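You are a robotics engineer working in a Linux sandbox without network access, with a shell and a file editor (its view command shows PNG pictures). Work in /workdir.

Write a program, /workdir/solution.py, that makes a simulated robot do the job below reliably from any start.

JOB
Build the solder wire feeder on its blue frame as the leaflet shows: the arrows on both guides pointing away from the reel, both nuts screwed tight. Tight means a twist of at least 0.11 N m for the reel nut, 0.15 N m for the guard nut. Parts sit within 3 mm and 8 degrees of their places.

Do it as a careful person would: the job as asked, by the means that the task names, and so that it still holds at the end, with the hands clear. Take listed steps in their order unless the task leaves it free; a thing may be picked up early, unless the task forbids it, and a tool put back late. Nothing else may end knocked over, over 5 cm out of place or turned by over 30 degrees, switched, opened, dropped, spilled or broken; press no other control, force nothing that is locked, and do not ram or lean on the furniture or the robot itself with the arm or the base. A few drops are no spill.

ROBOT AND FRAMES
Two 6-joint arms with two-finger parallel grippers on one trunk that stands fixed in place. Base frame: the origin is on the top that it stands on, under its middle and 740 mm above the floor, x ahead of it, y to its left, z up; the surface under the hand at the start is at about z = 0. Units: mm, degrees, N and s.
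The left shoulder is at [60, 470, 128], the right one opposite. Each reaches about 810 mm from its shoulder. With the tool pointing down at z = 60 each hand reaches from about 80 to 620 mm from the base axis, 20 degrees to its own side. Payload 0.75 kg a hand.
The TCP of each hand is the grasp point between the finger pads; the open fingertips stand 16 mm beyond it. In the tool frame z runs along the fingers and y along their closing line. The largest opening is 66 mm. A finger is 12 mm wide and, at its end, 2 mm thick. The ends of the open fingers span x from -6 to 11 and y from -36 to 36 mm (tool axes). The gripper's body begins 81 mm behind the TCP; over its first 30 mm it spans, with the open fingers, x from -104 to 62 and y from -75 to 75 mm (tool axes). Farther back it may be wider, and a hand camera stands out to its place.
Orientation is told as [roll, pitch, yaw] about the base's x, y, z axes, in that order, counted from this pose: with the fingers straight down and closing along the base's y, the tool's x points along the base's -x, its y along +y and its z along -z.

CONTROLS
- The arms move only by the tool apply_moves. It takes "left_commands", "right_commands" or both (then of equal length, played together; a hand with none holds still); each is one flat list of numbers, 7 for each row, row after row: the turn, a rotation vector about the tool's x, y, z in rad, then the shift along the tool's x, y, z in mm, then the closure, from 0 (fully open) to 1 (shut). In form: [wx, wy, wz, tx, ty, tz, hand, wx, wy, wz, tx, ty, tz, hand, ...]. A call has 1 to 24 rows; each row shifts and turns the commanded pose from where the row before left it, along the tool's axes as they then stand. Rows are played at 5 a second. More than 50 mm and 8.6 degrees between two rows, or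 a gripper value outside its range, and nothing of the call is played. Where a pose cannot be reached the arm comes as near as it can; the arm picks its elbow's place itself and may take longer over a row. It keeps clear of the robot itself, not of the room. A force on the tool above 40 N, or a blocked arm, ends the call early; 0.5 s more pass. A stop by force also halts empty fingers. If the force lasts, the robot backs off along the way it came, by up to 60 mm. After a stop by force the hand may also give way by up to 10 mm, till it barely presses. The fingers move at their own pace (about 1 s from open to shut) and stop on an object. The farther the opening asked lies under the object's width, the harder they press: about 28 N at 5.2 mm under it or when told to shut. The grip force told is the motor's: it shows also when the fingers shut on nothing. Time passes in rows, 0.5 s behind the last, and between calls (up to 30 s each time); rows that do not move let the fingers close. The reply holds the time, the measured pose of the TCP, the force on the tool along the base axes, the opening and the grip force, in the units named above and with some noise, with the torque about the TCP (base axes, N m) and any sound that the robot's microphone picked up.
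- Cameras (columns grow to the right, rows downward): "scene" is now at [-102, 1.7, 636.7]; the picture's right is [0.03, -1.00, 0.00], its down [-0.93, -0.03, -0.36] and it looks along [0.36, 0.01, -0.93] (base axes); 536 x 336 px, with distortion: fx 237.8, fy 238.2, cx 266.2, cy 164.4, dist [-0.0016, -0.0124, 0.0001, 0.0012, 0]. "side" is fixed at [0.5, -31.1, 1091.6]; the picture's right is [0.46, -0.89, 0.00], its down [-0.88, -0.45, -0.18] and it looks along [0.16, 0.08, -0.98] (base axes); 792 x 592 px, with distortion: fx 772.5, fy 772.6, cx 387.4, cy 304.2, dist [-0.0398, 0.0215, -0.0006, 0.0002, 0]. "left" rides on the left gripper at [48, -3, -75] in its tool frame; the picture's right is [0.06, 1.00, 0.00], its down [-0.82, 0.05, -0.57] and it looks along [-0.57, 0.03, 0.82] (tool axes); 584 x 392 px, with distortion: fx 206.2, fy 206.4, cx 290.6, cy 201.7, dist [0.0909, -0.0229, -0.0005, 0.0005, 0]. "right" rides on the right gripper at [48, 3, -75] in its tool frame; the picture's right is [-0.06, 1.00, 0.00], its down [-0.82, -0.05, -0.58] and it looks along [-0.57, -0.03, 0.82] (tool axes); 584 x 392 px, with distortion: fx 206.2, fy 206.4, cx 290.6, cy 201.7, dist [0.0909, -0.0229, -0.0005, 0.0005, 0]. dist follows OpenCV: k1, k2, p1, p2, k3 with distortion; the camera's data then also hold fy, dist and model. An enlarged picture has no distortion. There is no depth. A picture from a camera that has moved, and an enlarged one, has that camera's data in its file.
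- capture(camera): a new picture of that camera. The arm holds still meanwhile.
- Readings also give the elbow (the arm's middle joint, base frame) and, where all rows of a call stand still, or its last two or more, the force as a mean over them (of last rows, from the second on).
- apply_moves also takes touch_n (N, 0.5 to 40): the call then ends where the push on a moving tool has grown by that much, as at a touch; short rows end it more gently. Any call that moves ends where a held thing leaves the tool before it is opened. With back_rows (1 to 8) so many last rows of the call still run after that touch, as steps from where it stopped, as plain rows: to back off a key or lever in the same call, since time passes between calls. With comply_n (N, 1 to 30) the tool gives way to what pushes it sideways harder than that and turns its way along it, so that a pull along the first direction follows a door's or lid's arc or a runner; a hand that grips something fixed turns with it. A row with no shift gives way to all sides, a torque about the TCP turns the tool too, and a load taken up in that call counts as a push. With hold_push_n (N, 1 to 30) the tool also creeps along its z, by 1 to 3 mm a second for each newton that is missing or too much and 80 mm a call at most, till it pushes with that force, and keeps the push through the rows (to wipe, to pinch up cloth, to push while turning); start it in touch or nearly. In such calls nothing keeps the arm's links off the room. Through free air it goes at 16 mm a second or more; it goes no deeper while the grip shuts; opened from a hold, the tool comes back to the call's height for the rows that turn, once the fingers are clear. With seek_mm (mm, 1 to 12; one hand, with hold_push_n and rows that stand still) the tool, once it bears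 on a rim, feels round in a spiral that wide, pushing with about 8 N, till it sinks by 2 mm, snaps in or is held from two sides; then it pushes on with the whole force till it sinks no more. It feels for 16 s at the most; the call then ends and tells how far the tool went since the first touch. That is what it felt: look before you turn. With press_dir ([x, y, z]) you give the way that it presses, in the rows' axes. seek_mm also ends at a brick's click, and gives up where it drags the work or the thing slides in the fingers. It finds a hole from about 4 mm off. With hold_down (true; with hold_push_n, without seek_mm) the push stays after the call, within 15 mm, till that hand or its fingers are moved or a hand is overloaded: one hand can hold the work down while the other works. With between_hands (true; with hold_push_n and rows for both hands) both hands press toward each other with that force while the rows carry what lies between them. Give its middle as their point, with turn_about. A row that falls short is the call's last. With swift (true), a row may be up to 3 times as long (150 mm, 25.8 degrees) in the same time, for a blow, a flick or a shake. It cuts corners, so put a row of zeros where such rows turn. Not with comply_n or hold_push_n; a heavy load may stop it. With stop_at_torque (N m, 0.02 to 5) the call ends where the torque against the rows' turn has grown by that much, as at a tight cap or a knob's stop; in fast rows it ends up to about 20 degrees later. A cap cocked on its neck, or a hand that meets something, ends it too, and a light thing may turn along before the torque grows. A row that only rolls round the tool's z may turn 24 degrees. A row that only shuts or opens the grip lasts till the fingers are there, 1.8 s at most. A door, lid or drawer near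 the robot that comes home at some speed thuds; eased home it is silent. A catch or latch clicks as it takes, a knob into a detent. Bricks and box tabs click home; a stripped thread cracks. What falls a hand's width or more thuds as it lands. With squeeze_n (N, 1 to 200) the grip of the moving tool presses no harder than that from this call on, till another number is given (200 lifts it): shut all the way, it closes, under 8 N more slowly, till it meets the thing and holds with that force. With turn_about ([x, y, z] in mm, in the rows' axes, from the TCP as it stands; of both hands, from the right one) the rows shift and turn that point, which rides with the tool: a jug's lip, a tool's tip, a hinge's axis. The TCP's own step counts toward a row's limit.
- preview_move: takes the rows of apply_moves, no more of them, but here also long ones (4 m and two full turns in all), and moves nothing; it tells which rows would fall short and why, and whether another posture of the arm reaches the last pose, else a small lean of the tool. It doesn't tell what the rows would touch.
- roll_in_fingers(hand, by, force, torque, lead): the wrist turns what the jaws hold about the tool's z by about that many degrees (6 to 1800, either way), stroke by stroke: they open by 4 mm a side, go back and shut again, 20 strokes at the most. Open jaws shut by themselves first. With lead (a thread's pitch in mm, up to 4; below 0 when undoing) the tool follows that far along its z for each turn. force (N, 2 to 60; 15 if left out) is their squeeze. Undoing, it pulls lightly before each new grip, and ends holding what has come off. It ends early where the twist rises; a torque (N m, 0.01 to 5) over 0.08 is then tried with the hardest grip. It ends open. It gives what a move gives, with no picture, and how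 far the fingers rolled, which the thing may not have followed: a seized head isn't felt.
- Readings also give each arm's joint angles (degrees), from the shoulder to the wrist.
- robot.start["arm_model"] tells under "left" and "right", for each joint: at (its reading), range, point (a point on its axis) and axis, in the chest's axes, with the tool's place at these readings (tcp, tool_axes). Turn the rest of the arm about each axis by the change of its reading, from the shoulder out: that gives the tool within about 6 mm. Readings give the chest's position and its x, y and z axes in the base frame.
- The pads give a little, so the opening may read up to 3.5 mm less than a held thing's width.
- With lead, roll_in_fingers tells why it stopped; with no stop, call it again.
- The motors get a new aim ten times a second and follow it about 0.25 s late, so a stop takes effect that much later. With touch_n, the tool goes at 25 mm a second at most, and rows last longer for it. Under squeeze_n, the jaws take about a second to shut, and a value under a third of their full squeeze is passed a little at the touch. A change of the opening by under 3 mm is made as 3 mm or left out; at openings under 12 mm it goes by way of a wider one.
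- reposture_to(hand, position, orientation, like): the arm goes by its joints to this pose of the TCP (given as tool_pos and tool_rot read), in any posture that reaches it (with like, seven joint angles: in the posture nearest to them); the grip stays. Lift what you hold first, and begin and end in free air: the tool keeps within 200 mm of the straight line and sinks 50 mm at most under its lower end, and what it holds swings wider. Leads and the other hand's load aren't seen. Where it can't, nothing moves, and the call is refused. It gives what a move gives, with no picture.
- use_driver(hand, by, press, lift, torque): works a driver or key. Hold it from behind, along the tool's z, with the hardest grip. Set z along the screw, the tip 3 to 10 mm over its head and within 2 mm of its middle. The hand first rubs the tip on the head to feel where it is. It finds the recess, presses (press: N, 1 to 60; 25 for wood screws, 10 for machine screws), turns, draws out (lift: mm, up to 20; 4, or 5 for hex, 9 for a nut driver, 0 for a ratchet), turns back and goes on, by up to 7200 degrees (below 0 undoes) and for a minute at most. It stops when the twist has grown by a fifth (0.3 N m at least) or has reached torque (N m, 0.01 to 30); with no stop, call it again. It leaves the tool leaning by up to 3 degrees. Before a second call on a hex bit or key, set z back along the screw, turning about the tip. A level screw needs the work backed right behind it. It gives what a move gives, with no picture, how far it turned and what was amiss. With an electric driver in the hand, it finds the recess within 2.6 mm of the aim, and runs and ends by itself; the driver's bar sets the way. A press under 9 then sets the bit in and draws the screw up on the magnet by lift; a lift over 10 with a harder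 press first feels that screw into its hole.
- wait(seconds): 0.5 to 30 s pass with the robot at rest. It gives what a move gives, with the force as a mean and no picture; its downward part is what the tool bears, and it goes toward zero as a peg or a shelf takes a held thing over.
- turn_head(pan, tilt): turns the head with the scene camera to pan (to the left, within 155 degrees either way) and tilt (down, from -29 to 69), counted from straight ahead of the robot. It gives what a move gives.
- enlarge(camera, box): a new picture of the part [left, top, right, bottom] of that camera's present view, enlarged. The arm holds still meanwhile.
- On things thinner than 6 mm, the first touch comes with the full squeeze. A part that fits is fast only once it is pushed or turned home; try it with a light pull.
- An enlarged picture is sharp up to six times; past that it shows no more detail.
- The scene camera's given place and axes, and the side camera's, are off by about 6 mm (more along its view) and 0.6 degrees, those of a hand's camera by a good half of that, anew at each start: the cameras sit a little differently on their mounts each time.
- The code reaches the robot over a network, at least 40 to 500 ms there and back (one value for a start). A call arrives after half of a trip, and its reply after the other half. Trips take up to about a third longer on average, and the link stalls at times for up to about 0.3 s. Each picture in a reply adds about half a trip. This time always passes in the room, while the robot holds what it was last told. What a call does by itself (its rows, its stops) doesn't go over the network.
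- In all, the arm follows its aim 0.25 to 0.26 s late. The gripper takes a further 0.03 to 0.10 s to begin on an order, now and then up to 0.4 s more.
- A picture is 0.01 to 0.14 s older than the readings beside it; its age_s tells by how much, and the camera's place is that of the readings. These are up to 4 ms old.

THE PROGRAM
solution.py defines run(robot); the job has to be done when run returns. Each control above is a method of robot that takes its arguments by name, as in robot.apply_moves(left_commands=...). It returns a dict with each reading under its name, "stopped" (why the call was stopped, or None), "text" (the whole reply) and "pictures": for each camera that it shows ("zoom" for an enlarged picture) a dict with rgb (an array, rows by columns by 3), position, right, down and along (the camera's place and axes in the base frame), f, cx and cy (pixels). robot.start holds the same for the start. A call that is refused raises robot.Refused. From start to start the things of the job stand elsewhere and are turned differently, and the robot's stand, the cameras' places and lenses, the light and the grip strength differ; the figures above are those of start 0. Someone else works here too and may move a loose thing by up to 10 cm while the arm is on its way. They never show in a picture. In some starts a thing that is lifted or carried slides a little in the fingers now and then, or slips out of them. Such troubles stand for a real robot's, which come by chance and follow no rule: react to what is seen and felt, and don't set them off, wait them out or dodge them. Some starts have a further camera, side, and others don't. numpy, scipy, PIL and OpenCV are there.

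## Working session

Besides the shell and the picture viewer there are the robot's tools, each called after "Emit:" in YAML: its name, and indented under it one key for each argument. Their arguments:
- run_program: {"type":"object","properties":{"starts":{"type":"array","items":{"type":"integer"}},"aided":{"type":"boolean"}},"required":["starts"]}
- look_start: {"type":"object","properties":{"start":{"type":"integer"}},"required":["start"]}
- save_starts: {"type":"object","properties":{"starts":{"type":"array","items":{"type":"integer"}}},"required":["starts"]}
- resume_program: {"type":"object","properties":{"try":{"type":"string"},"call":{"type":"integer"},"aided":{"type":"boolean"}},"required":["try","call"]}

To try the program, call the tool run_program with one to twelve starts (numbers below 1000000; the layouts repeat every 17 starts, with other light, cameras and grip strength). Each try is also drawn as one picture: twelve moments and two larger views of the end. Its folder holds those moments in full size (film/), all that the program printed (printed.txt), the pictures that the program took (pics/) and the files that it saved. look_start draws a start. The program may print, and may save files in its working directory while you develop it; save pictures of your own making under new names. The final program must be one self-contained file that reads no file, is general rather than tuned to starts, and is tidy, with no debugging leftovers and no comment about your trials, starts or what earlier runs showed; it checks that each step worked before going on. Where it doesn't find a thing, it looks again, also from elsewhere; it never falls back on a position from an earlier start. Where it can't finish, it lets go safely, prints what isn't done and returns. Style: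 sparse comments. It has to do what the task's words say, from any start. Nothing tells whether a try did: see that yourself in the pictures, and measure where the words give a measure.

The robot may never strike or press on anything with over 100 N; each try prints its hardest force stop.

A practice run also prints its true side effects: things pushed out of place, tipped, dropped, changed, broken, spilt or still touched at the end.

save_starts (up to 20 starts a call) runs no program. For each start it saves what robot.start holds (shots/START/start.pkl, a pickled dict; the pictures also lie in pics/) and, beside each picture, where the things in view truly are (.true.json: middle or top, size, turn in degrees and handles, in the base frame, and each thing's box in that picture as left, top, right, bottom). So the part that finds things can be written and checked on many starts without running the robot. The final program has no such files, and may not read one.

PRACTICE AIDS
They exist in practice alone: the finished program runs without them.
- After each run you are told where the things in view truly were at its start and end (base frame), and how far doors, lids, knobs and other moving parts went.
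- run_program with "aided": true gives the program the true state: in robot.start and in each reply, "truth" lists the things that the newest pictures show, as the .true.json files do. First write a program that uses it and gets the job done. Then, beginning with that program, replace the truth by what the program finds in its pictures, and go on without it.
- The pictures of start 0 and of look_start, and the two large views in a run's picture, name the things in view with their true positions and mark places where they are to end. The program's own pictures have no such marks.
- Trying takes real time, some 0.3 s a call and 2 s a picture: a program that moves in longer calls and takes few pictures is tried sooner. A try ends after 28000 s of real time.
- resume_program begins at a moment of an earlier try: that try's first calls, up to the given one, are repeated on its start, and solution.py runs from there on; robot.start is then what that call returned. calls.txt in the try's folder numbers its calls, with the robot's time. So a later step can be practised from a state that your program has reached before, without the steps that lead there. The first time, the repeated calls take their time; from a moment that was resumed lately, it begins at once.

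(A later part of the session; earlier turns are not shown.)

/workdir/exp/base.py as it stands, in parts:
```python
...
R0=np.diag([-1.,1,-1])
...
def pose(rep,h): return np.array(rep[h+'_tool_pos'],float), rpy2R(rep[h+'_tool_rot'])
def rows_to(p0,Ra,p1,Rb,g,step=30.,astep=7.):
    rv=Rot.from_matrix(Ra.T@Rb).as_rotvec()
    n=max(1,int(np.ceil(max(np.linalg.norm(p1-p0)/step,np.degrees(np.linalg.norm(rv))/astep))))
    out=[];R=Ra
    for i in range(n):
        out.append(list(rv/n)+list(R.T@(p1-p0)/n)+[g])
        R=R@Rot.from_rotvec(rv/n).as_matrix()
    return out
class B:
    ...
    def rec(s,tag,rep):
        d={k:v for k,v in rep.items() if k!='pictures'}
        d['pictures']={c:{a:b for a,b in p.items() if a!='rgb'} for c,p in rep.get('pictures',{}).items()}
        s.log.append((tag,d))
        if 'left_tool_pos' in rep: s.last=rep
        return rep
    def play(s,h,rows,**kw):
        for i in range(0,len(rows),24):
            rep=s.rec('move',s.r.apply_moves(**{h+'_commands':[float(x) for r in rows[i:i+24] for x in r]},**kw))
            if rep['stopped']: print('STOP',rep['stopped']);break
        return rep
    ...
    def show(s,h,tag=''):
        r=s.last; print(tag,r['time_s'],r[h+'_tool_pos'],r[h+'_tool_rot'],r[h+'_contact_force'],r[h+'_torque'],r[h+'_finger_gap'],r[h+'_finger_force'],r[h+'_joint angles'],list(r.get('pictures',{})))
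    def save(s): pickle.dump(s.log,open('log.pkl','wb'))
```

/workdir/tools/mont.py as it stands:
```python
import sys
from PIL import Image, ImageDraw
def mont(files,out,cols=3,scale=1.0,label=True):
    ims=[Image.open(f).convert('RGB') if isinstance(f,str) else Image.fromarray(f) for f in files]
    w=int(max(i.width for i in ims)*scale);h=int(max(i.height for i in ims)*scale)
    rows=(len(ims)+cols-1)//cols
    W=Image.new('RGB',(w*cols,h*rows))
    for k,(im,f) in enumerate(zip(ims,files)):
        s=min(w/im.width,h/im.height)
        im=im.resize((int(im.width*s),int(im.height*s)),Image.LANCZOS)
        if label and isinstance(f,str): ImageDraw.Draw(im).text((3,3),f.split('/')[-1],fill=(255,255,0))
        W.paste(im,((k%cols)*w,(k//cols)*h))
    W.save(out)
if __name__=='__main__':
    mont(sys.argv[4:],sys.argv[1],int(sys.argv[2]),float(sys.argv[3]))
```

```bash
cd /workdir; d=$(ls -d runs/* | tail -1); cat $d/printed.txt | cut -c1-900; ls $d $d/pics | head -30
```

```text
start 0.0 [394.8, 469.3, 201.8] [0.1, 1.1, 0.1] [-0.3, 0.4, 0.3] [-0.01, 0.03, -0.01] 66.1 0.0 [0.1, -3.7, 0.0, 99.4, -0.1, 85.5, 0.3] ['scene', 'right', 'left', 'side']
time_s: 0.9
left_tool_pos: [394.7, 469.4, 201.8]
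left_tool_rot: [0.1, 1.1, 0.2]
left_contact_force: [-2.3, -0.6, -1.5]
left_mean force: [-1.43, -0.06, -0.59]
left_torque: [0.03, -0.06, 0.0]
left_finger_gap: 66.1
left_finger_force: 0.0
left_joint angles: [0.1, -3.7, 0.0, 99.3, -0.1, 85.5, 0.3]
left_elbow: [99.9, 470.0, 430.9]
right_tool_pos: [295.8, -297.3, 321.6]
right_tool_rot: [-0.8, 0.7, 0.0]
right_contact_force: [0.2, -0.6, -0.6]
right_mean force: [0.46, -0.21, 0.2]
right_torque: [-0.01, 0.08, 0.02]
right_finger_gap: 66.1
right_finger_force: 0.1
right_joint angles: [36.4, -9.6, 0.0, 82.6, -0.2, 108.0, 36.2]
right_elbow: [67.0, -464.8, 433.9]
left joints allow a turn about the tool's z of: [170.0, -170.0]
chest position: [0.0, -0.0, 128.0]
chest axes: [[1.0, 0.0, 0.0], [0.0, 1.0, 0.0], [0.0, 0.0, 1.0]]
head pan, tilt: [-1.3, 65.4]
['stopped', 'text', 'time_s', 'left_tool_pos', 'left_tool_rot', 'left_contact_force', 'left_mean force', 'left_torque', 'left_finger_gap', 'left_finger_force', 'left_joint angles', 'left_elbow', 'right_tool_pos', 'right_tool_rot', 'right_contact_force', 'right_mean force', 'right_torque', 'right_finger_gap', 'right_finger_force', 'right_joint angles', 'right_elbow', "left joints allow a turn about the tool's z of", 'chest position', 'chest axes', 'head pan, tilt', 'pictures']
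real 0.7084555625915527
zero 1.8 [394.7, 469.4, 201.9] [0.1, 1.1, 0.2] [-1.2, 0.3, -0.8] [0.01, -0.04, 0.0] 66.1 0.1 [0.1, -3.7, 0.0, 99.3, -0.1, 85.5, 0.3] []
zero 2.7 [394.7, 469.4, 201.9] [0.1, 1.1, 0.2] [-2.0, -1.0, -0.5] [0.0, -0.08, 0.02] 66.1 0.1 [0.1, -3.7, 0.0, 99.3, -0.1, 85.5, 0.3] []
zero 3.7 [394.8, 469.4, 201.9] [0.1, 1.1, 0.2] [-1.6, 0.5, -0.4] [0.02, -0.03, -0.01] 66.1 0.0 [0.1, -3.7, 0.0, 99.3, -0.1, 85.5, 0.3] []
go 7.0 [239.9, 124.6, 176.7] [0.7, -0.2, -0.4] [-1.2, 4.6, -1.4] [-0.07, 0.01, -0.02] 66.1 0.1 [62.7, 6.7, 0.0, 91.4, -0.4, 82.5, 62.4] []
zero 8.0 [240.2, 124.3, 176.9] [0.7, -0.2, -0.3] [-1.4, 3.3, -2.2] [-0.11, -0.02, -0.06] 66.1 0.0 [62.8, 6.8, 0.0, 91.2, -0.5, 82.5, 62.4] []
zero 9.0 [240.3, 124.2, 177.0] [0.7, -0.2, -0.3] [-1.7, 3.3, -0.7] [-0.07, 0.03, -0.06] 66.1 0.0 [62.8, 6.8, 0.0, 91.2, -0.5, 82.5, 62.4] []
zero 9.9 [240.2, 124.0, 176.9] [0.8, -0.2, -0.3] [-2.2, 4.1, -1.9] [-0.06, -0.01, -0.02] 66.1 0.1 [62.8, 6.9, 0.0, 91.2, -0.5, 82.5, 62.5] []
ax0 1 10.8 [240.3, 123.9, 176.9] [0.7, -0.2, -0.2] [-0.9, 3.8, -1.2] [-0.07, 0.02, -0.03] 66.1 0.0 [62.8, 6.9, 0.0, 91.1, -0.5, 82.6, 62.6] []
ax0 1 11.8 [239.6, 123.4, 177.0] [0.7, -0.2, -0.2] [-1.4, 2.6, -1.0] [0.01, 0.05, -0.06] 66.1 0.1 [62.9, 6.9, 0.0, 91.1, -0.5, 82.6, 62.7] []
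ax0 1 12.7 [239.1, 123.0, 176.9] [0.7, -0.2, -0.2] [-0.5, 3.4, 0.1] [-0.04, 0.02, -0.04] 66.1 0.1 [63.0, 6.9, 0.0, 91.1, -0.5, 82.6, 62.8] []
ax0 1 13.6 [239.1, 122.7, 176.9] [0.7, -0.3, -0.1] [-0.3, 0.6, 1.0] [0.0, 0.08, -0.07] 66.1 0.0 [63.0, 6.9, 0.0, 91.1, -0.5, 82.5, 62.9] []
ax0 1 14.6 [237.9, 122.1, 177.1] [0.7, -0.3, -0.2] [1.4, 0.3, 0.2] [0.03, 0.06, -0.02] 66.1 0.1 [63.2, 6.9, 0.0, 91.1, -0.5, 82.5, 63.1] []
ax0 1 15.6 [237.4, 121.9, 176.9] [0.7, -0.3, -0.1] [0.4, -0.8, 1.6] [-0.01, 0.03, -0.08] 66.1 0.1 [63.3, 6.9, 0.0, 91.1, -0.5, 82.5, 63.2] []
ax0 -1 16.5 [237.1, 121.7, 176.9] [0.7, -0.3, -0.1] [0.9, -0.4, 0.6] [-0.03, 0.02, -0.06] 66.1 0.1 [63.3, 6.9, 0.0, 91.1, -0.5, 82.5, 63.2] []
ax0 -1 17.5 [237.1, 121.8, 176.8] [0.7, -0.3, -0.2] [-0.6, 0.6, -1.0] [-0.05, 0.02, 0.0] 66.1 0.1 [63.4, 6.9, 0.0, 91.1, -0.5, 82.5, 63.2] []
ax0 -1 18.4 [237.1, 121.7, 176.9] [0.7, -0.3, -0.2] [-0.4, 1.9, -1.5] [-0.03, -0.01, 0.0] 66.1 0.1 [63.4, 6.9, 0.0, 91.1, -0.5, 82.5, 63.2] []
ax0 -1 19.3 [237.1, 121.7, 176.9] [0.7, -0.3, -0.2] [-1.7, 3.2, -1.0] [-0.09, 0.01, 0.05] 66.1 0.1 [63.4, 6.9, 0.0, 91.1, -0.5, 82.5, 63.2] []
ax0 -1 20.3 [237.2, 121.7, 176.7] [0.7, -0.3, -0.2] [-2.4, 4.4, -1.1] [-0.05, -0.01, 0.07] 66.1 0.1 [63.3, 7.0, 0.0, 91.1, -0.5, 82.5, 63.2] []
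ax0 -1 21.2 [238.0, 122.2, 176.9] [0.7, -0.3, -0.3] [-2.3, 3.0, -1.1] [-0.03, 0.01, 0.09] 66.1 0.1 [63.2, 7.0, 0.0, 91.0, -0.5, 82.5, 62.9] []
ax1 1 22.2 [238.1, 122.1, 176.9] [0.7, -0.3, -0.2] [-1.2, 1.7, 0.0] [0.0, -0.01, 0.09] 66.1 0.0 [63.2, 7.0, 0.0, 91.0, -0.5, 82.5, 62.9] []
ax1 1 23.2 [238.2, 122.2, 176.9] [0.7, -0.3, -0.2] [0.4, -0.9, -0.2] [0.01, 0.01, 0.04] 66.1 0.2 [63.1, 7.0, 0.0, 91.0, -0.5, 82.5, 62.9] []
ax1 1 24.1 [238.5, 122.4, 176.9] [0.7, -0.3, -0.3] [0.8, -1.9, 1.3] [0.07, 0.08, 0.07] 66.1 0.1 [63.1, 7.0, 0.0, 91.0, -0.5, 82.5, 62.9] []
ax1 1 25.1 [239.1, 123.0, 176.4] [0.8, -0.2, -0.3] [1.2, -3.8, 1.5] [0.06, 0.05, 0.06] 66.1 0.0 [62.9, 7.0, 0.0, 91.2, -0.5, 82.5, 62.7] []
ax1 1 26.0 [239.0, 123.9, 175.3] [1.0, -0.1, -0.3] [1.7, -4.3, 1.8] [0.06, 0.07, 0.06] 66.1 0.0 [62.9, 7.0, 0.0, 91.4, -0.5, 82.5, 62.7] []
ax1 1 26.9 [239.9, 124.6, 174.8] [1.0, -0.1, -0.2] [2.1, -4.0, 1.4] [0.06, 0.06, 0.08] 66.1 0.1 [62.8, 7.0, 0.0, 91.5, -0.5, 82.4, 62.6] []
ax1 -1 27.9 [239.9, 124.7, 174.5] [1.0, -0.1, -0.2] [1.9, -4.6, 0.6] [0.03, 0.03, 0.05] 66.1 0.1 [62.8, 7.0, 0.0, 91.5, -0.5, 82.4, 62.6] []
ax1 -1 28.8 [240.0, 124.8, 174.4] [1.0, -0.1, -0.2] [0.8, -2.9, 1.7] [0.06, 0.06, 0.02] 66.1 0.1 [62.8, 7.0, 0.0, 91.6, -0.5, 82.4, 62.6] []
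ax1 -1 29.8 [240.0, 124.8, 174.4] [1.0, -0.1, -0.2] [0.2, 0.5, -1.0] [-0.01, 0.07, 0.03] 66.1 0.1 [62.8, 6.9, 0.0, 91.6, -0.5, 82.3, 62.6] []
ax1 -1 30.7 [240.0, 124.8, 174.5] [1.0, -0.1, -0.2] [-1.9, 3.9, -1.5] [0.0, -0.01, -0.01] 66.1 0.1 [62.8, 6.9, 0.0, 91.6, -0.5, 82.3, 62.6] []
ax1 -1 31.7 [240.1, 124.7, 174.7] [1.0, -0.1, -0.2] [-1.8, 2.8, -0.6] [-0.02, 0.0, -0.02] 66.1 0.0 [62.8, 7.0, 0.0, 91.5, -0.5, 82.3, 62.6] []
ax1 -1 32.7 [240.3, 124.2, 175.5] [0.9, -0.2, -0.2] [-2.2, 3.7, -1.8] [-0.02, -0.03, -0.02] 66.1 0.0 [62.8, 7.0, 0.0, 91.4, -0.5, 82.4, 62.6] []
ax2 1 33.6 [240.4, 124.1, 175.3] [0.9, -0.2, -0.2] [-2.6, 3.7, -1.2] [0.05, 0.02, -0.01] 66.1 0.0 [62.8, 7.0, 0.0, 91.3, -0.5, 82.4, 62.6] []
ax2 1 34.5 [240.4, 123.5, 175.3] [0.7, -0.3, -0.2] [-1.0, 2.1, -0.7] [0.08, 0.0, -0.05] 66.1 0.1 [62.8, 7.0, 0.0, 91.3, -0.5, 82.2, 62.6] []
ax2 1 35.5 [241.0, 122.6, 175.1] [0.5, -0.4, -0.2] [-0.6, 0.0, 0.4] [0.08, 0.07, -0.07] 66.1 0.1 [62.8, 7.0, 0.0, 91.3, -0.5, 82.0, 62.6] []
ax2 1 36.4 [241.3, 122.1, 174.7] [0.5, -0.4, -0.2] [-0.8, 1.5, 1.4] [0.06, 0.06, -0.03] 66.1 0.0 [62.8, 7.1, 0.0, 91.3, -0.5, 81.8, 62.6] []
ax2 1 37.3 [241.3, 121.8, 174.8] [0.4, -0.5, -0.2] [0.8, -0.3, 1.2] [0.12, 0.04, -0.04] 66.1 0.0 [62.8, 7.1, 0.0, 91.3, -0.5, 81.7, 62.6] []
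ax2 1 38.2 [241.5, 121.3, 174.5] [0.3, -0.5, -0.2] [0.8, 0.3, 1.7] [0.08, 0.04, -0.06] 66.1 0.1 [62.8, 7.1, 0.0, 91.3, -0.5, 81.6, 62.6] []
ax2 -1 39.1 [241.5, 121.3, 173.8] [0.4, -0.5, -0.2] [-1.0, 1.0, 1.5] [-0.04, 0.02, -0.03] 66.1 0.1 [62.8, 7.2, 0.0, 91.3, -0.6, 81.6, 62.6] []
ax2 -1 40.1 [241.2, 121.8, 173.7] [0.5, -0.4, -0.2] [-0.8, 2.9, -1.2] [-0.08, 0.0, -0.11] 66.1 0.2 [62.8, 7.2, 0.0, 91.3, -0.6, 81.7, 62.6] []
ax2 -1 41.0 [241.1, 122.3, 173.8] [0.6, -0.3, -0.2] [0.1, 1.3, -0.6] [-0.07, -0.01, 0.01] 66.1 0.1 [62.8, 7.2, 0.0, 91.3, -0.6, 81.9, 62.6] []
ax2 -1 41.9 [240.8, 122.8, 173.8] [0.8, -0.3, -0.2] [-1.4, 2.1, -0.8] [-0.08, -0.01, 0.0] 66.1 0.0 [62.8, 7.2, 0.0, 91.3, -0.6, 82.0, 62.6] []
ax2 -1 42.9 [240.5, 123.2, 174.0] [0.9, -0.2, -0.3] [-2.0, 3.9, -1.1] [-0.03, -0.01, -0.05] 66.1 0.0 [62.8, 7.2, 0.0, 91.3, -0.6, 82.2, 62.6] []
ax2 -1 43.8 [240.5, 123.2, 174.1] [0.9, -0.2, -0.3] [-1.5, 4.0, -1.9] [-0.05, -0.01, -0.01] 66.1 0.1 [62.8, 7.3, 0.0, 91.2, -0.6, 82.3, 62.6] []
real 43.04278802871704
{'stopped': None, 'text': 'left hand would fall short: row 1 (row 1: the arm is stretched; short by 129.0 mm and 0.0 degrees; no clear posture reaches the last pose from here)', 'left hand would fall short': 'row 1 (row 1: the arm is stretched; short by 129.0 mm and 0.0 degrees; no clear posture reaches the last pose from here)', 'pictures': {}}
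{'stopped': None, 'text': "left hand would fall short: row 1 (row 1: the arm would meet the robot's body; short by 10.0 mm and 0.0 degrees; no clear posture reaches the last pose from here; it does with the tool turned by [-15.0, 0.0, 0.0] degrees about the base axes)", 'left hand would fall short': "row 1 (row 1: the arm would meet the robot's body; short by 10.0 mm and 0.0 degrees; no clear posture reaches the last pose from here; it does with the tool turned by [-15.0, 0.0, 0.0] degrees about the base axes)", 'pictures': {}}
{'stopped': None, 'text': 'left hand would fall short: row 3 (row 3: joint 6 at its end (1 is at the shoulder); short by 2.0 mm and 19.0 degrees; another posture of the arm reaches the last pose)', 'left hand would fall short': 'row 3 (row 3: joint 6 at its end (1 is at the shoulder); short by 2.0 mm and 19.0 degrees; another posture of the arm reaches the last pose)', 'pictures': {}}
taken ['stopped', 'text', 'taken', 'pictures']
real 1.222825527191162
time_s: 46.5
left_tool_pos: [240.6, 123.0, 174.5]
left_tool_rot: [0.9, -0.2, -0.3]
left_contact_force: [-1.4, 2.5, -2.6]
left_mean force: [-1.02, 2.59, -1.56]
left_torque: [-0.08, -0.02, -0.03]
left_finger_gap: 66.1
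left_finger_force: 0.0
left_joint angles: [62.8, 7.3, 0.0, 91.2, -0.6, 82.3, 62.6]
left_elbow: [104.1, 384.1, 418.1]
right_tool_pos: [295.7, -296.9, 321.7]
right_tool_rot: [-0.8, 0.6, 0.1]
right_contact_force: [0.4, 0.7, -0.2]
right_mean force: [-0.02, 0.04, 0.11]
right_torque: [-0.02, 0.0, -0.01]
right_finger_gap: 66.1
right_finger_force: 0.0
right_joint angles: [36.5, -9.6, 0.0, 82.6, -0.2, 107.9, 36.3]
right_elbow: [67.0, -464.8, 433.9]
chest position: [0.0, -0.0, 128.0]
chest axes: [[1.0, 0.0, 0.0], [0.0, 1.0, 0.0], [0.0, 0.0, 1.0]]
head pan, tilt: [-1.3, 65.4]
runs/003_start7:
calls.txt
film
film.png
log.pkl
pics
printed.txt
solution.py

runs/003_start7/pics:
000_left.json
000_left.png
000_right.json
000_right.png
000_scene.json
000_scene.png
000_side.json
000_side.png
055_left.json
055_left.png
```

```bash
cd /workdir; cat > exp/kin.py <<'EOF'
class Kin:
    def __init__(s,start,h):
        m=start['arm_model'][h]; k=[0,1,3,4,5,6]
        C=np.array(start['chest axes'],float).T; c=np.array(start['chest position'],float)
        s.at=np.radians(np.array(m['at'])[k]); s.lim=np.radians(np.array(m['range'])[k])
        s.pt=np.array(m['point'])[k]+[0,0,128.]; s.ax=np.array(m['axis'])[k]; s.ax/=np.linalg.norm(s.ax,axis=1)[:,None]
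        s.p=np.array(m['tcp'])+[0,0,128.]; s.R=Rot.from_matrix(np.array(m['tool_axes']).T).as_matrix()
    def fk(s,q,jac=False):
        R=np.eye(3);t=np.zeros(3);A=[];P=[]
        Rs=Rot.from_rotvec(s.ax*(q-s.at)[:,None]).as_matrix()
        for i in range(6):
            A.append(R@s.ax[i]);P.append(R@s.pt[i]+t)
            t=t+R@(s.pt[i]-Rs[i]@s.pt[i]);R=R@Rs[i]
        p=R@s.p+t
        if not jac: return p,R@s.R
        A=np.array(A);P=np.array(P)
        return p,R@s.R,np.vstack([np.cross(A,p-P).T,A.T])
    def ik(s,p,R,q):
        q=q.copy()
        for i in range(40):
            a,B_,J=s.fk(q,True)
            e=np.r_[p-a,200*Rot.from_matrix(R@B_.T).as_rotvec()]
            if np.abs(e).max()<1e-3: break
            J[3:]*=200
            d=np.linalg.solve(J.T@J+4*np.eye(6),J.T@e)
            q+=d*min(1,0.4/np.abs(d).max())
        return q
def joints(rep,h): return np.radians(np.array(rep[h+'_joint angles'])[[0,1,3,4,5,6]])
EOF
cat exp/base.py exp/kin.py - > /tmp/t.py <<'EOF'
np.set_printoptions(precision=2,suppress=True,linewidth=150)
s=pickle.load(open('shots/7/start.pkl','rb'));k=Kin(s,'left')
L=pickle.load(open('runs/003_start7/log.pkl','rb'))
for t,r in L[::8]:
    p,R=k.fk(joints(r,'left'));p2,R2=pose(r,'left')
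    print(p-p2,np.degrees(Rot.from_matrix(R@R2.T).as_rotvec()))
for i in range(17):
    s2=pickle.load(open(f'shots/{i}/start.pkl','rb'))
    p,R=k.fk(joints(s2,'left'));p2,R2=pose(s2,'left')
    c=s2['pictures']['left']; Rc=np.array([c['right'],c['down'],c['along']]).T
    print(i,p-p2,np.degrees(Rot.from_matrix(R@R2.T).as_rotvec()), R2.T@(c['position']-p2), (R2.T@Rc).T.ravel()*100, c['f'], c['dist'][:2])
EOF
python3 /tmp/t.py
```

```text
[0.16 0.34 0.47] [ 0.   -0.04  0.04]
[-0.4  -0.18  0.33] [ 0.06 -0.01 -0.02]
[-0.68 -0.15  0.33] [-0.03  0.04 -0.02]
[-0.09  0.26 -0.3 ] [0.03 0.03 0.08]
[-0.53 -0.32  0.21] [-0.05  0.04 -0.02]
[-0.06 -0.06  0.33] [ 0.03 -0.08 -0.04]
0 [-0.03  0.46  0.15] [0.   0.02 0.06] [ 48.83  -1.92 -74.38] [  6.12  99.81  -0.1  -81.73   4.96 -57.42 -57.31   3.58  81.87] 206.2 [ 0.09 -0.02]
1 [0.11 0.31 0.36] [ 0.01 -0.02  0.06] [ 46.53  -2.96 -74.42] [  5.82  99.84  -0.02 -81.67   4.75 -57.5  -57.41   3.36  81.81] 206.2 [ 0.09 -0.02]
2 [-0.56 -0.11 -0.13] [ 0.    0.06 -0.05] [ 48.57  -3.95 -74.81] [  6.01  99.82  -0.06 -81.78   4.89 -57.35 -57.24   3.5   81.93] 206.2 [ 0.09 -0.02]
3 [ 0.03 -0.   -0.2 ] [-0.    0.06  0.03] [ 47.24  -2.53 -74.6 ] [  5.94  99.82  -0.05 -81.64   4.83 -57.54 -57.43   3.45  81.79] 206.2 [ 0.09 -0.02]
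4 [ 0.27 -0.27 -0.01] [ 0.02 -0.03 -0.05] [ 47.36  -3.68 -74.81] [  6.    99.83   0.02 -81.58   4.91 -57.63 -57.53   3.44  81.73] 206.2 [ 0.09 -0.02]
5 [ 0.06  0.08 -0.49] [ 0.11 -0.02  0.05] [ 47.23  -2.57 -74.6 ] [  6.04  99.81  -0.08 -81.55   4.89 -57.66 -57.56   3.53  81.7 ] 206.2 [ 0.09 -0.02]
6 [ 0.07 -0.05 -0.07] [0.06 0.05 0.05] [ 46.87  -2.82 -74.56] [  5.96  99.82   0.07 -81.68   4.92 -57.49 -57.37   3.37  81.84] 206.2 [ 0.09 -0.02]
7 [-0.34  0.44 -0.05] [0.   0.06 0.14] [ 47.14  -3.19 -74.51] [  6.04  99.82   0.   -81.72   4.95 -57.42 -57.32   3.46  81.87] 206.2 [ 0.09 -0.02]
8 [-0.3   0.3  -0.58] [ 0.12 -0.    0.06] [ 46.81  -3.   -74.62] [  5.99  99.82  -0.   -81.59   4.89 -57.62 -57.51   3.46  81.74] 206.2 [ 0.09 -0.02]
9 [-0.57  0.19 -0.59] [ 0.17 -0.    0.02] [ 47.55  -2.52 -74.62] [  5.96  99.83  -0.12 -81.61   4.8  -57.59 -57.48   3.53  81.75] 206.2 [ 0.09 -0.02]
10 [-0.34  0.34 -0.12] [0.03 0.07 0.05] [ 47.43  -2.97 -74.7 ] [  5.93  99.83  -0.21 -81.77   4.73 -57.38 -57.27   3.57  81.89] 206.2 [ 0.09 -0.02]
11 [-0.25 -0.08 -0.25] [-0.1   0.06  0.05] [ 48.24  -3.45 -74.79] [  5.95  99.82   0.05 -81.7    4.89 -57.45 -57.35   3.36  81.85] 206.2 [ 0.09 -0.02]
12 [-0.1   0.26 -0.02] [ 0.11 -0.01  0.02] [ 48.9   -3.83 -74.79] [  5.94  99.83  -0.08 -81.65   4.81 -57.55 -57.44   3.49  81.78] 206.2 [ 0.09 -0.02]
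13 [ 0.01 -0.03  0.22] [-0.1  -0.01  0.03] [ 46.91  -2.57 -74.72] [  5.99  99.82  -0.05 -81.76   4.87 -57.37 -57.27   3.48  81.9 ] 206.2 [ 0.09 -0.02]
14 [-0.39  0.3   0.08] [-0.01  0.06  0.03] [ 48.52  -3.77 -74.8 ] [  5.82  99.83   0.03 -81.7    4.78 -57.47 -57.38   3.32  81.84] 206.2 [ 0.09 -0.02]
15 [-0.16  0.38  0.38] [0.03 0.01 0.01] [ 46.85  -2.87 -74.48] [  6.02  99.82   0.04 -81.68   4.95 -57.47 -57.38   3.43  81.83] 206.2 [ 0.09 -0.02]
16 [-0.19  0.16 -0.25] [0.07 0.   0.08] [ 48.61  -1.46 -74.65] [  6.1   99.82  -0.03 -81.64   4.97 -57.53 -57.43   3.54  81.79] 206.2 [ 0.09 -0.02]
```

```bash
cd /workdir; cat > exp/arm.py <<'EOF'
def Rz(a): return Rot.from_euler('z',a,degrees=True).as_matrix()
def Ry(a): return Rot.from_euler('y',a,degrees=True).as_matrix()
def proj(p,X):
    d=np.array(X,float)-p['position']; z=d@p['along']
    return np.array([p['cx']+p['f']*(d@p['right'])/z, p['cy']+p['f']*(d@p['down'])/z])
class Arm:
    def __init__(s,b,h):
        s.b=b;s.h=h;s.k=Kin(b.r.start,h);s.p,s.R=pose(b.r.start,h);s.g=0;s.q=joints(b.r.start,h)
    def to(s,p,R,g=None,step=30,astep=7,**kw):
        if g is not None: s.g=g
        p=np.array(p,float)
        rep=s.b.play(s.h,rows_to(s.p,s.R,p,R,s.g,step,astep),**kw); s.p,s.R=p,R
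        s.q=s.k.ik(p,R,joints(rep,s.h)); s.b.log[-1][1]['cmd']=(s.h,p,R,s.q)
        return rep
    def path(s,poses,**kw):
        rows=[]
        for p,R in poses:
            rows+=rows_to(s.p,s.R,np.array(p,float),R,s.g,48,8.4); s.p,s.R=np.array(p,float),R
        rep=s.b.play(s.h,rows,**kw)
        s.q=s.k.ik(s.p,s.R,joints(rep,s.h)); s.b.log[-1][1]['cmd']=(s.h,s.p,s.R,s.q)
        return rep
    def cap(s,tag='cap'): return s.b.rec(tag,s.b.r.capture(camera=s.h))['pictures'][s.h]
    def zoom(s,uv,m,tag='zoom'):
        w,h=584/m/2,392/m/2
        u=min(max(uv[0],w),584-w);v=min(max(uv[1],h),392-h)
        return s.b.rec(tag,s.b.r.enlarge(camera=s.h,box=[int(u-w),int(v-h),int(u+w),int(v+h)]))['pictures']['zoom']
EOF
cat exp/base.py exp/kin.py exp/arm.py - > solution.py <<'EOF'
def run(robot):
    b=B(robot); L=Arm(b,'left'); Rr=Arm(b,'right')
    F=np.array([223,63,25.]); RF=Rz(-88)
    Rr.to([300,-350,250],R0)
    def views(A,yaws):
      for yaw,pit in yaws:
        R=Rz(yaw)@R0@Ry(-pit)
        d=Rz(yaw)@np.array([1,0,0.])
        p=F+[0,0,105 if pit==0 else 100]-d*(0 if pit==0 else 75)
        A.to(p,R); b.show(A.h,f'{yaw} {pit}')
        c=A.cap(); A.zoom(proj(c,F),2.2)
        for x,y,z in ((-68,22,35),(0,20,5),(40,-25,15),(72,15,5)):
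            A.zoom(proj(c,F+RF@np.array([x,y,z])),4.5)
    views(L,[(0,0),(0,30),(-90,30),(-90,0),(-170,0),(-90,0),(0,0),(80,0)])
    q0=L.q.copy()
    for a in list(np.arange(0.25,1.6,.25))+list(np.arange(1.25,-1.6,-.25))+list(np.arange(-1.25,1.1,.25)):
        L.path([L.k.fk(q0+np.radians(a)*np.array([1,-.7,1,1,1,1]))]); L.cap('hyst')
    L.to([300,350,250],R0)
    views(Rr,[(0,0),(90,0),(90,30)])
    b.save()
EOF
```

```text
(no output)
```

Emit:
run_program:
  starts: [4]

```text
start 4: the program ran to its end; ended at 71 s after 135 calls; force stops 0; side effects: none; picture: runs/004_start4/film.png
truly, at the start (base frame, mm): feeder frame middle [223.0, 63.0, 46.0], turned -88.0 degrees; cork brake disc middle [292.0, 291.0, 6.0], turned -116.0 degrees; wire reel middle [201.0, 222.0, 18.0], turned -24.0 degrees; pinch lever middle [373.0, 377.0, 13.0], turned 170.0 degrees; drive roller middle [356.0, -42.0, 8.0], turned -6.0 degrees; pinch roller middle [194.0, -189.0, 8.0], turned 84.0 degrees; inlet guide middle [269.0, 202.0, 14.0], turned -170.0 degrees; outlet guide middle [228.0, -116.0, 14.0], turned -12.0 degrees; roller guard middle [309.0, -196.0, 7.0], turned -80.0 degrees; reel nut middle [410.0, 177.0, 10.0], turned 13.0 degrees; guard nut middle [329.0, 24.0, 10.0], turned 139.0 degrees; leaflet middle [557.0, 106.0, 133.0], turned -93.0 degrees; corner bracket middle [568.0, 505.0, 22.0], turned -92.0 degrees; terminal block middle [619.0, -298.0, 13.0], turned -95.0 degrees; corner bracket middle [613.0, 510.0, 22.0], turned -85.0 degrees; corner bracket middle [567.0, 558.0, 22.0], turned -89.0 degrees
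truly, at the end (base frame, mm): feeder frame middle [223.0, 63.0, 46.0], turned -88.0 degrees; cork brake disc middle [292.0, 291.0, 6.0], turned -116.0 degrees; wire reel middle [201.0, 222.0, 18.0], turned -24.0 degrees; pinch lever middle [373.0, 377.0, 13.0], turned 170.0 degrees; drive roller middle [356.0, -42.0, 8.0], turned -6.0 degrees; pinch roller middle [194.0, -189.0, 8.0], turned 84.0 degrees; inlet guide middle [269.0, 202.0, 14.0], turned -170.0 degrees; outlet guide middle [228.0, -116.0, 14.0], turned -12.0 degrees; roller guard middle [309.0, -196.0, 7.0], turned -80.0 degrees; reel nut middle [410.0, 177.0, 10.0], turned 13.0 degrees; guard nut middle [329.0, 24.0, 10.0], turned 139.0 degrees; leaflet middle [557.0, 106.0, 133.0], turned -93.0 degrees; corner bracket middle [567.0, 558.0, 22.0], turned -89.0 degrees; spare bracket bin middle [590.0, 560.0, 35.0], turned -88.0 degrees; corner bracket middle [567.0, 610.0, 22.0], turned -93.0 degrees
0 0 5.2 [223.7, 65.2, 130.5] [0.7, -0.2, -0.3] [-1.9, 5.2, -1.3] [0.06, 0.02, -0.06] 65.9 0.0 [68.2, 17.3, 0.0, 85.5, -0.5, 77.8, 67.9] []
0 30 7.6 [149.5, 60.3, 121.4] [0.7, -30.2, -0.7] [-1.0, -3.7, 0.2] [0.02, 0.04, -0.08] 65.9 0.1 [91.6, 14.3, 0.0, 97.1, -31.7, 72.6, 101.8] []
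-90 30 11.7 [221.3, 140.9, 122.7] [0.6, -29.5, -90.4] [-1.4, 1.3, -0.5] [0.0, -0.03, 0.03] 65.9 0.1 [55.3, -8.6, 0.0, 125.8, 24.9, 40.5, -50.9] []
-90 0 14.1 [223.6, 67.8, 126.9] [0.5, 0.4, -90.0] [-1.8, 4.6, -2.3] [-0.01, 0.02, -0.1] 65.9 0.0 [68.2, 16.8, 0.0, 87.0, -0.7, 76.5, -21.7] []
-170 0 17.9 [224.7, 65.8, 128.5] [-0.5, 0.7, -169.5] [-1.9, 3.0, -1.4] [-0.06, -0.01, 0.1] 65.9 0.1 [68.2, 17.3, 0.0, 86.0, -0.8, 77.2, -101.2] []
-90 0 21.7 [224.2, 64.7, 128.6] [0.5, 0.7, -90.5] [0.2, 1.1, 0.4] [0.02, 0.0, -0.06] 65.9 0.1 [68.2, 17.4, 0.0, 85.7, -0.7, 77.4, -22.1] []
0 0 25.7 [224.8, 64.1, 128.3] [0.4, -0.6, -0.4] [0.4, -1.3, 0.1] [0.0, 0.0, -0.07] 65.9 0.1 [68.2, 17.5, 0.0, 85.7, -0.7, 77.0, 68.0] []
80 0 29.6 [225.0, 64.5, 128.3] [-0.5, -0.7, 79.6] [-1.2, 3.7, -0.5] [-0.02, -0.01, -0.05] 65.9 0.1 [68.3, 17.5, 0.0, 85.7, -0.8, 77.1, 148.0] []
0 0 63.4 [223.9, 61.6, 130.4] [-0.4, -0.1, 0.3] [-2.2, -9.5, -3.2] [-0.04, 0.0, 0.08] 65.9 0.0 [72.9, 47.1, 0.0, 34.8, -0.2, 98.4, 72.6] []
90 0 67.4 [224.9, 61.2, 127.1] [-0.3, 0.9, 89.3] [-2.9, -7.9, -2.6] [0.04, -0.02, -0.04] 65.9 0.1 [73.0, 47.6, 0.0, 34.7, -0.6, 98.5, -16.5] []
90 30 69.8 [223.8, -12.0, 121.3] [-0.4, -29.0, 90.4] [1.5, 4.1, -0.8] [0.01, -0.02, -0.02] 65.9 0.1 [65.7, 11.6, 0.0, 100.7, 17.1, 42.2, -34.8] []
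```

```bash
cd /workdir; d=$(ls -d runs/* | tail -1); ls $d/pics | grep png | tr '\n' ' '
```

```text
000_left.png 000_right.png 000_scene.png 000_side.png 004_left.png 005_zoom.png 006_zoom.png 007_zoom.png 008_zoom.png 009_zoom.png 011_left.png 012_zoom.png 013_zoom.png 014_zoom.png 015_zoom.png 016_zoom.png 019_left.png 020_zoom.png 021_zoom.png 022_zoom.png 023_zoom.png 024_zoom.png 026_left.png 027_zoom.png 028_zoom.png 029_zoom.png 030_zoom.png 031_zoom.png 034_left.png 035_zoom.png 036_zoom.png 037_zoom.png 038_zoom.png 039_zoom.png 041_left.png 042_zoom.png 043_zoom.png 044_zoom.png 045_zoom.png 046_zoom.png 049_left.png 050_zoom.png 051_zoom.png 052_zoom.png 053_zoom.png 054_zoom.png 056_left.png 057_zoom.png 058_zoom.png 059_zoom.png 060_zoom.png 061_zoom.png 064_left.png 066_left.png 068_left.png 070_left.png 072_left.png 074_left.png 077_left.png 079_left.png 081_left.png 083_left.png 085_left.png 087_left.png 090_left.png 092_left.png 094_left.png 096_left.png 098_left.png 100_left.png 103_left.png 105_left.png 107_left.png 109_left.png 111_left.png 113_left.png 116_left.png 118_left.png 120_left.png 122_left.png 126_right.png 127_zoom.png 128_zoom.png 129_zoom.png 130_zoom.png 131_zoom.png 134_right.png 135_zoom.png 136_zoom.png 137_zoom.png 138_zoom.png 139_zoom.png 141_right.png 142_zoom.png 143_zoom.png 144_zoom.png 145_zoom.png 146_zoom.png 
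```

```bash
cd /workdir; P=runs/004_start4/pics; python3 tools/mont.py /tmp/a.png 3 1 $P/00{4_left,5_zoom,6_zoom,7_zoom,8_zoom,9_zoom}.png $P/01{1_left,2_zoom,3_zoom,4_zoom,5_zoom,6_zoom}.png
```

```text
(no output)
```

View /tmp/a.png

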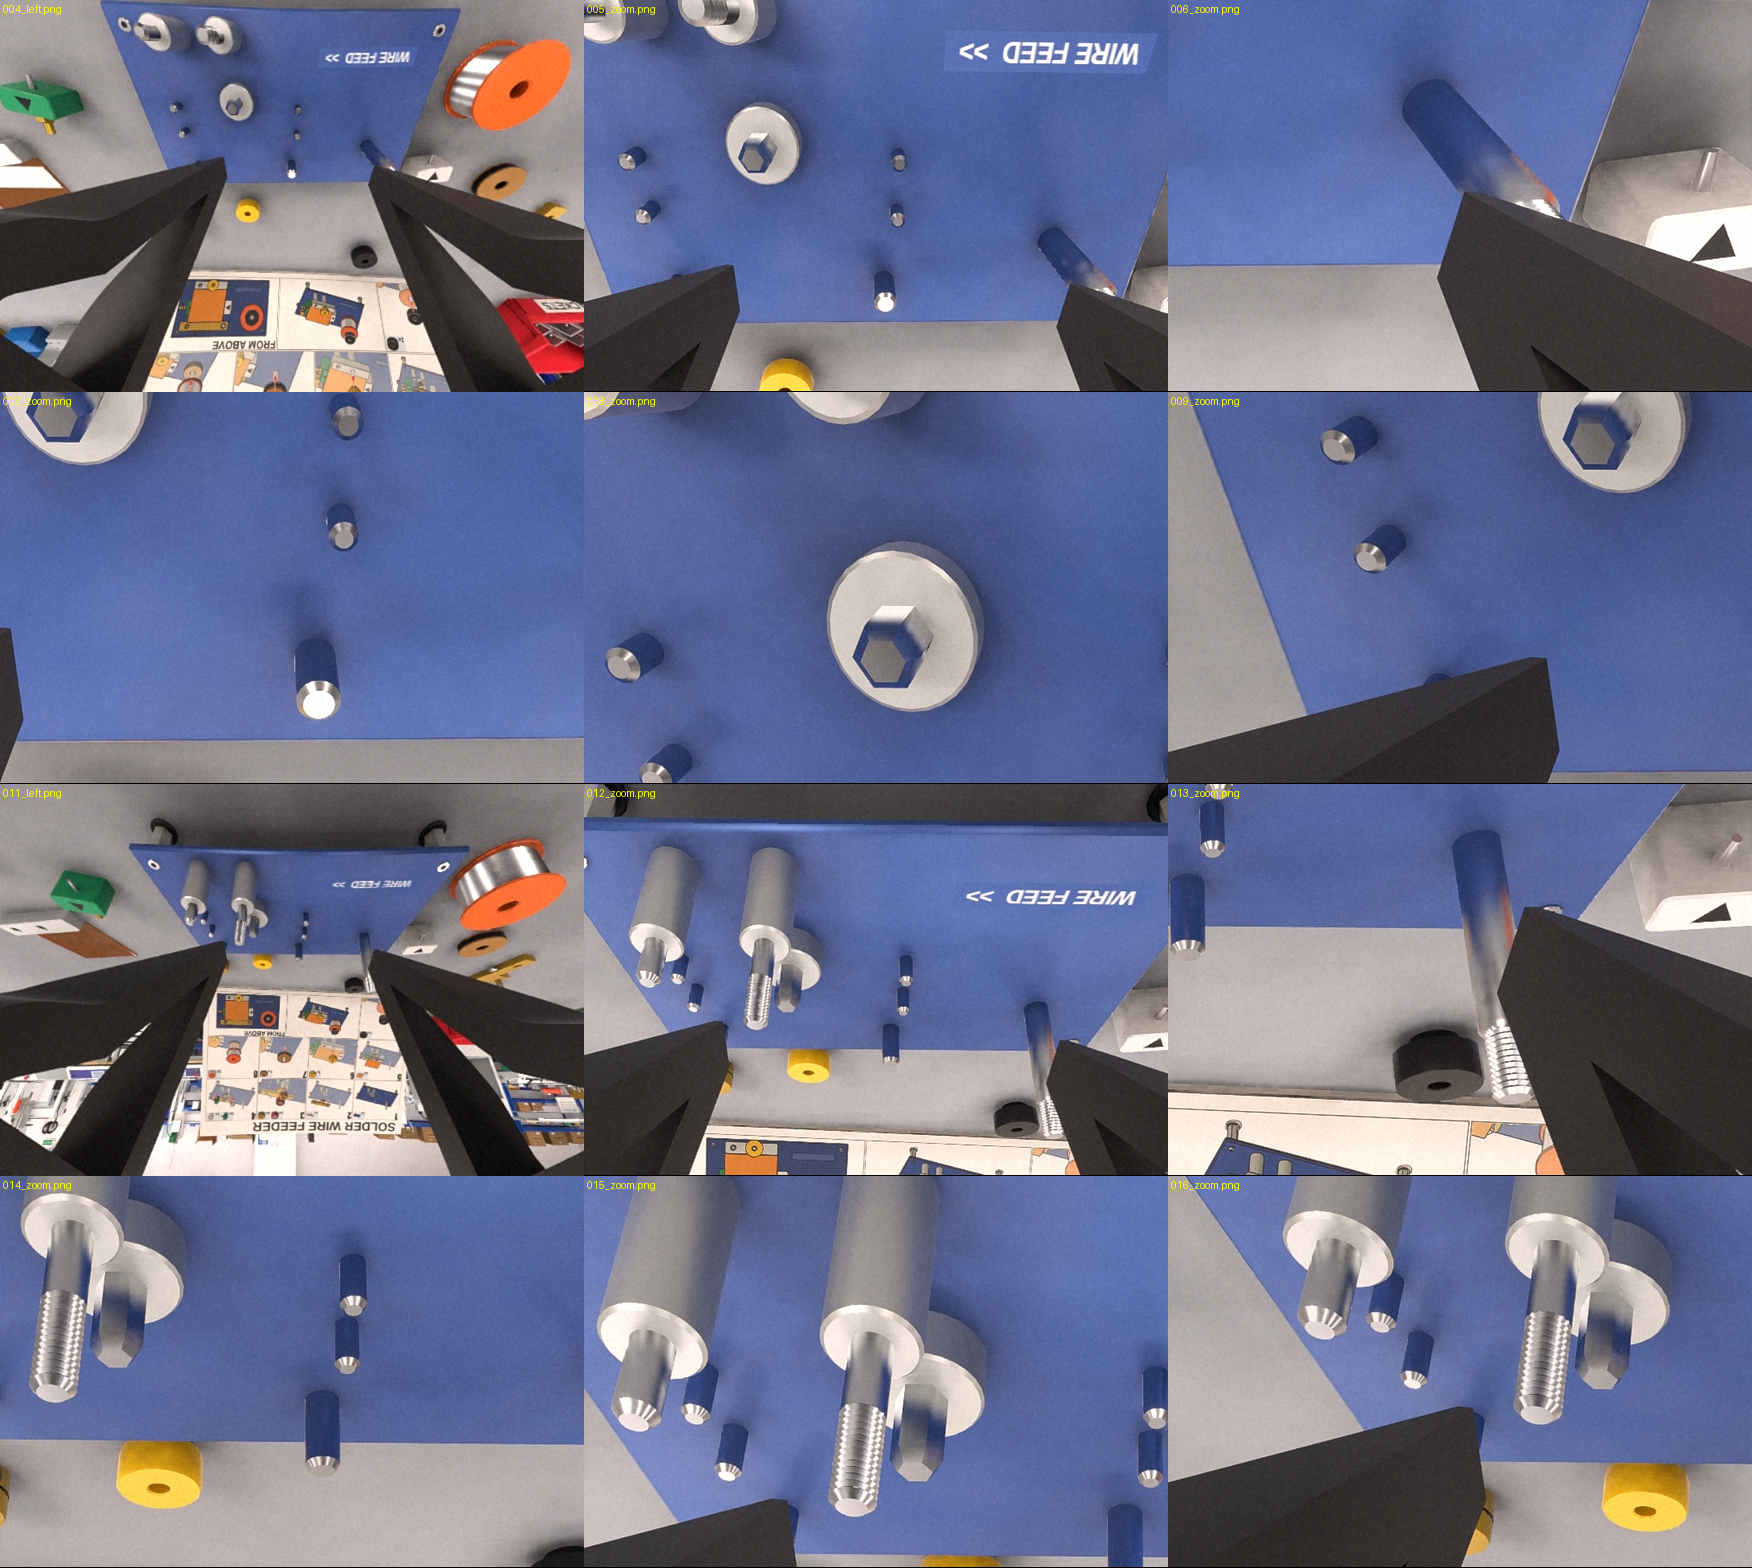

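```bash
cd /workdir; P=runs/004_start4/pics; python3 tools/mont.py /tmp/a.png 3 1 $P/019_left.png $P/020_zoom.png $P/021_zoom.png  $P/026_left.png $P/034_left.png $P/056_left.png $P/141_right.png $P/142_zoom.png $P/143_zoom.png; python3 -c "
from PIL import Image
Image.open('runs/002_start7/pics/007_zoom.png').crop((150,120,650,470)).resize((1500,1050),Image.LANCZOS).save('/tmp/b.png')"
```

```text
(no output)
```

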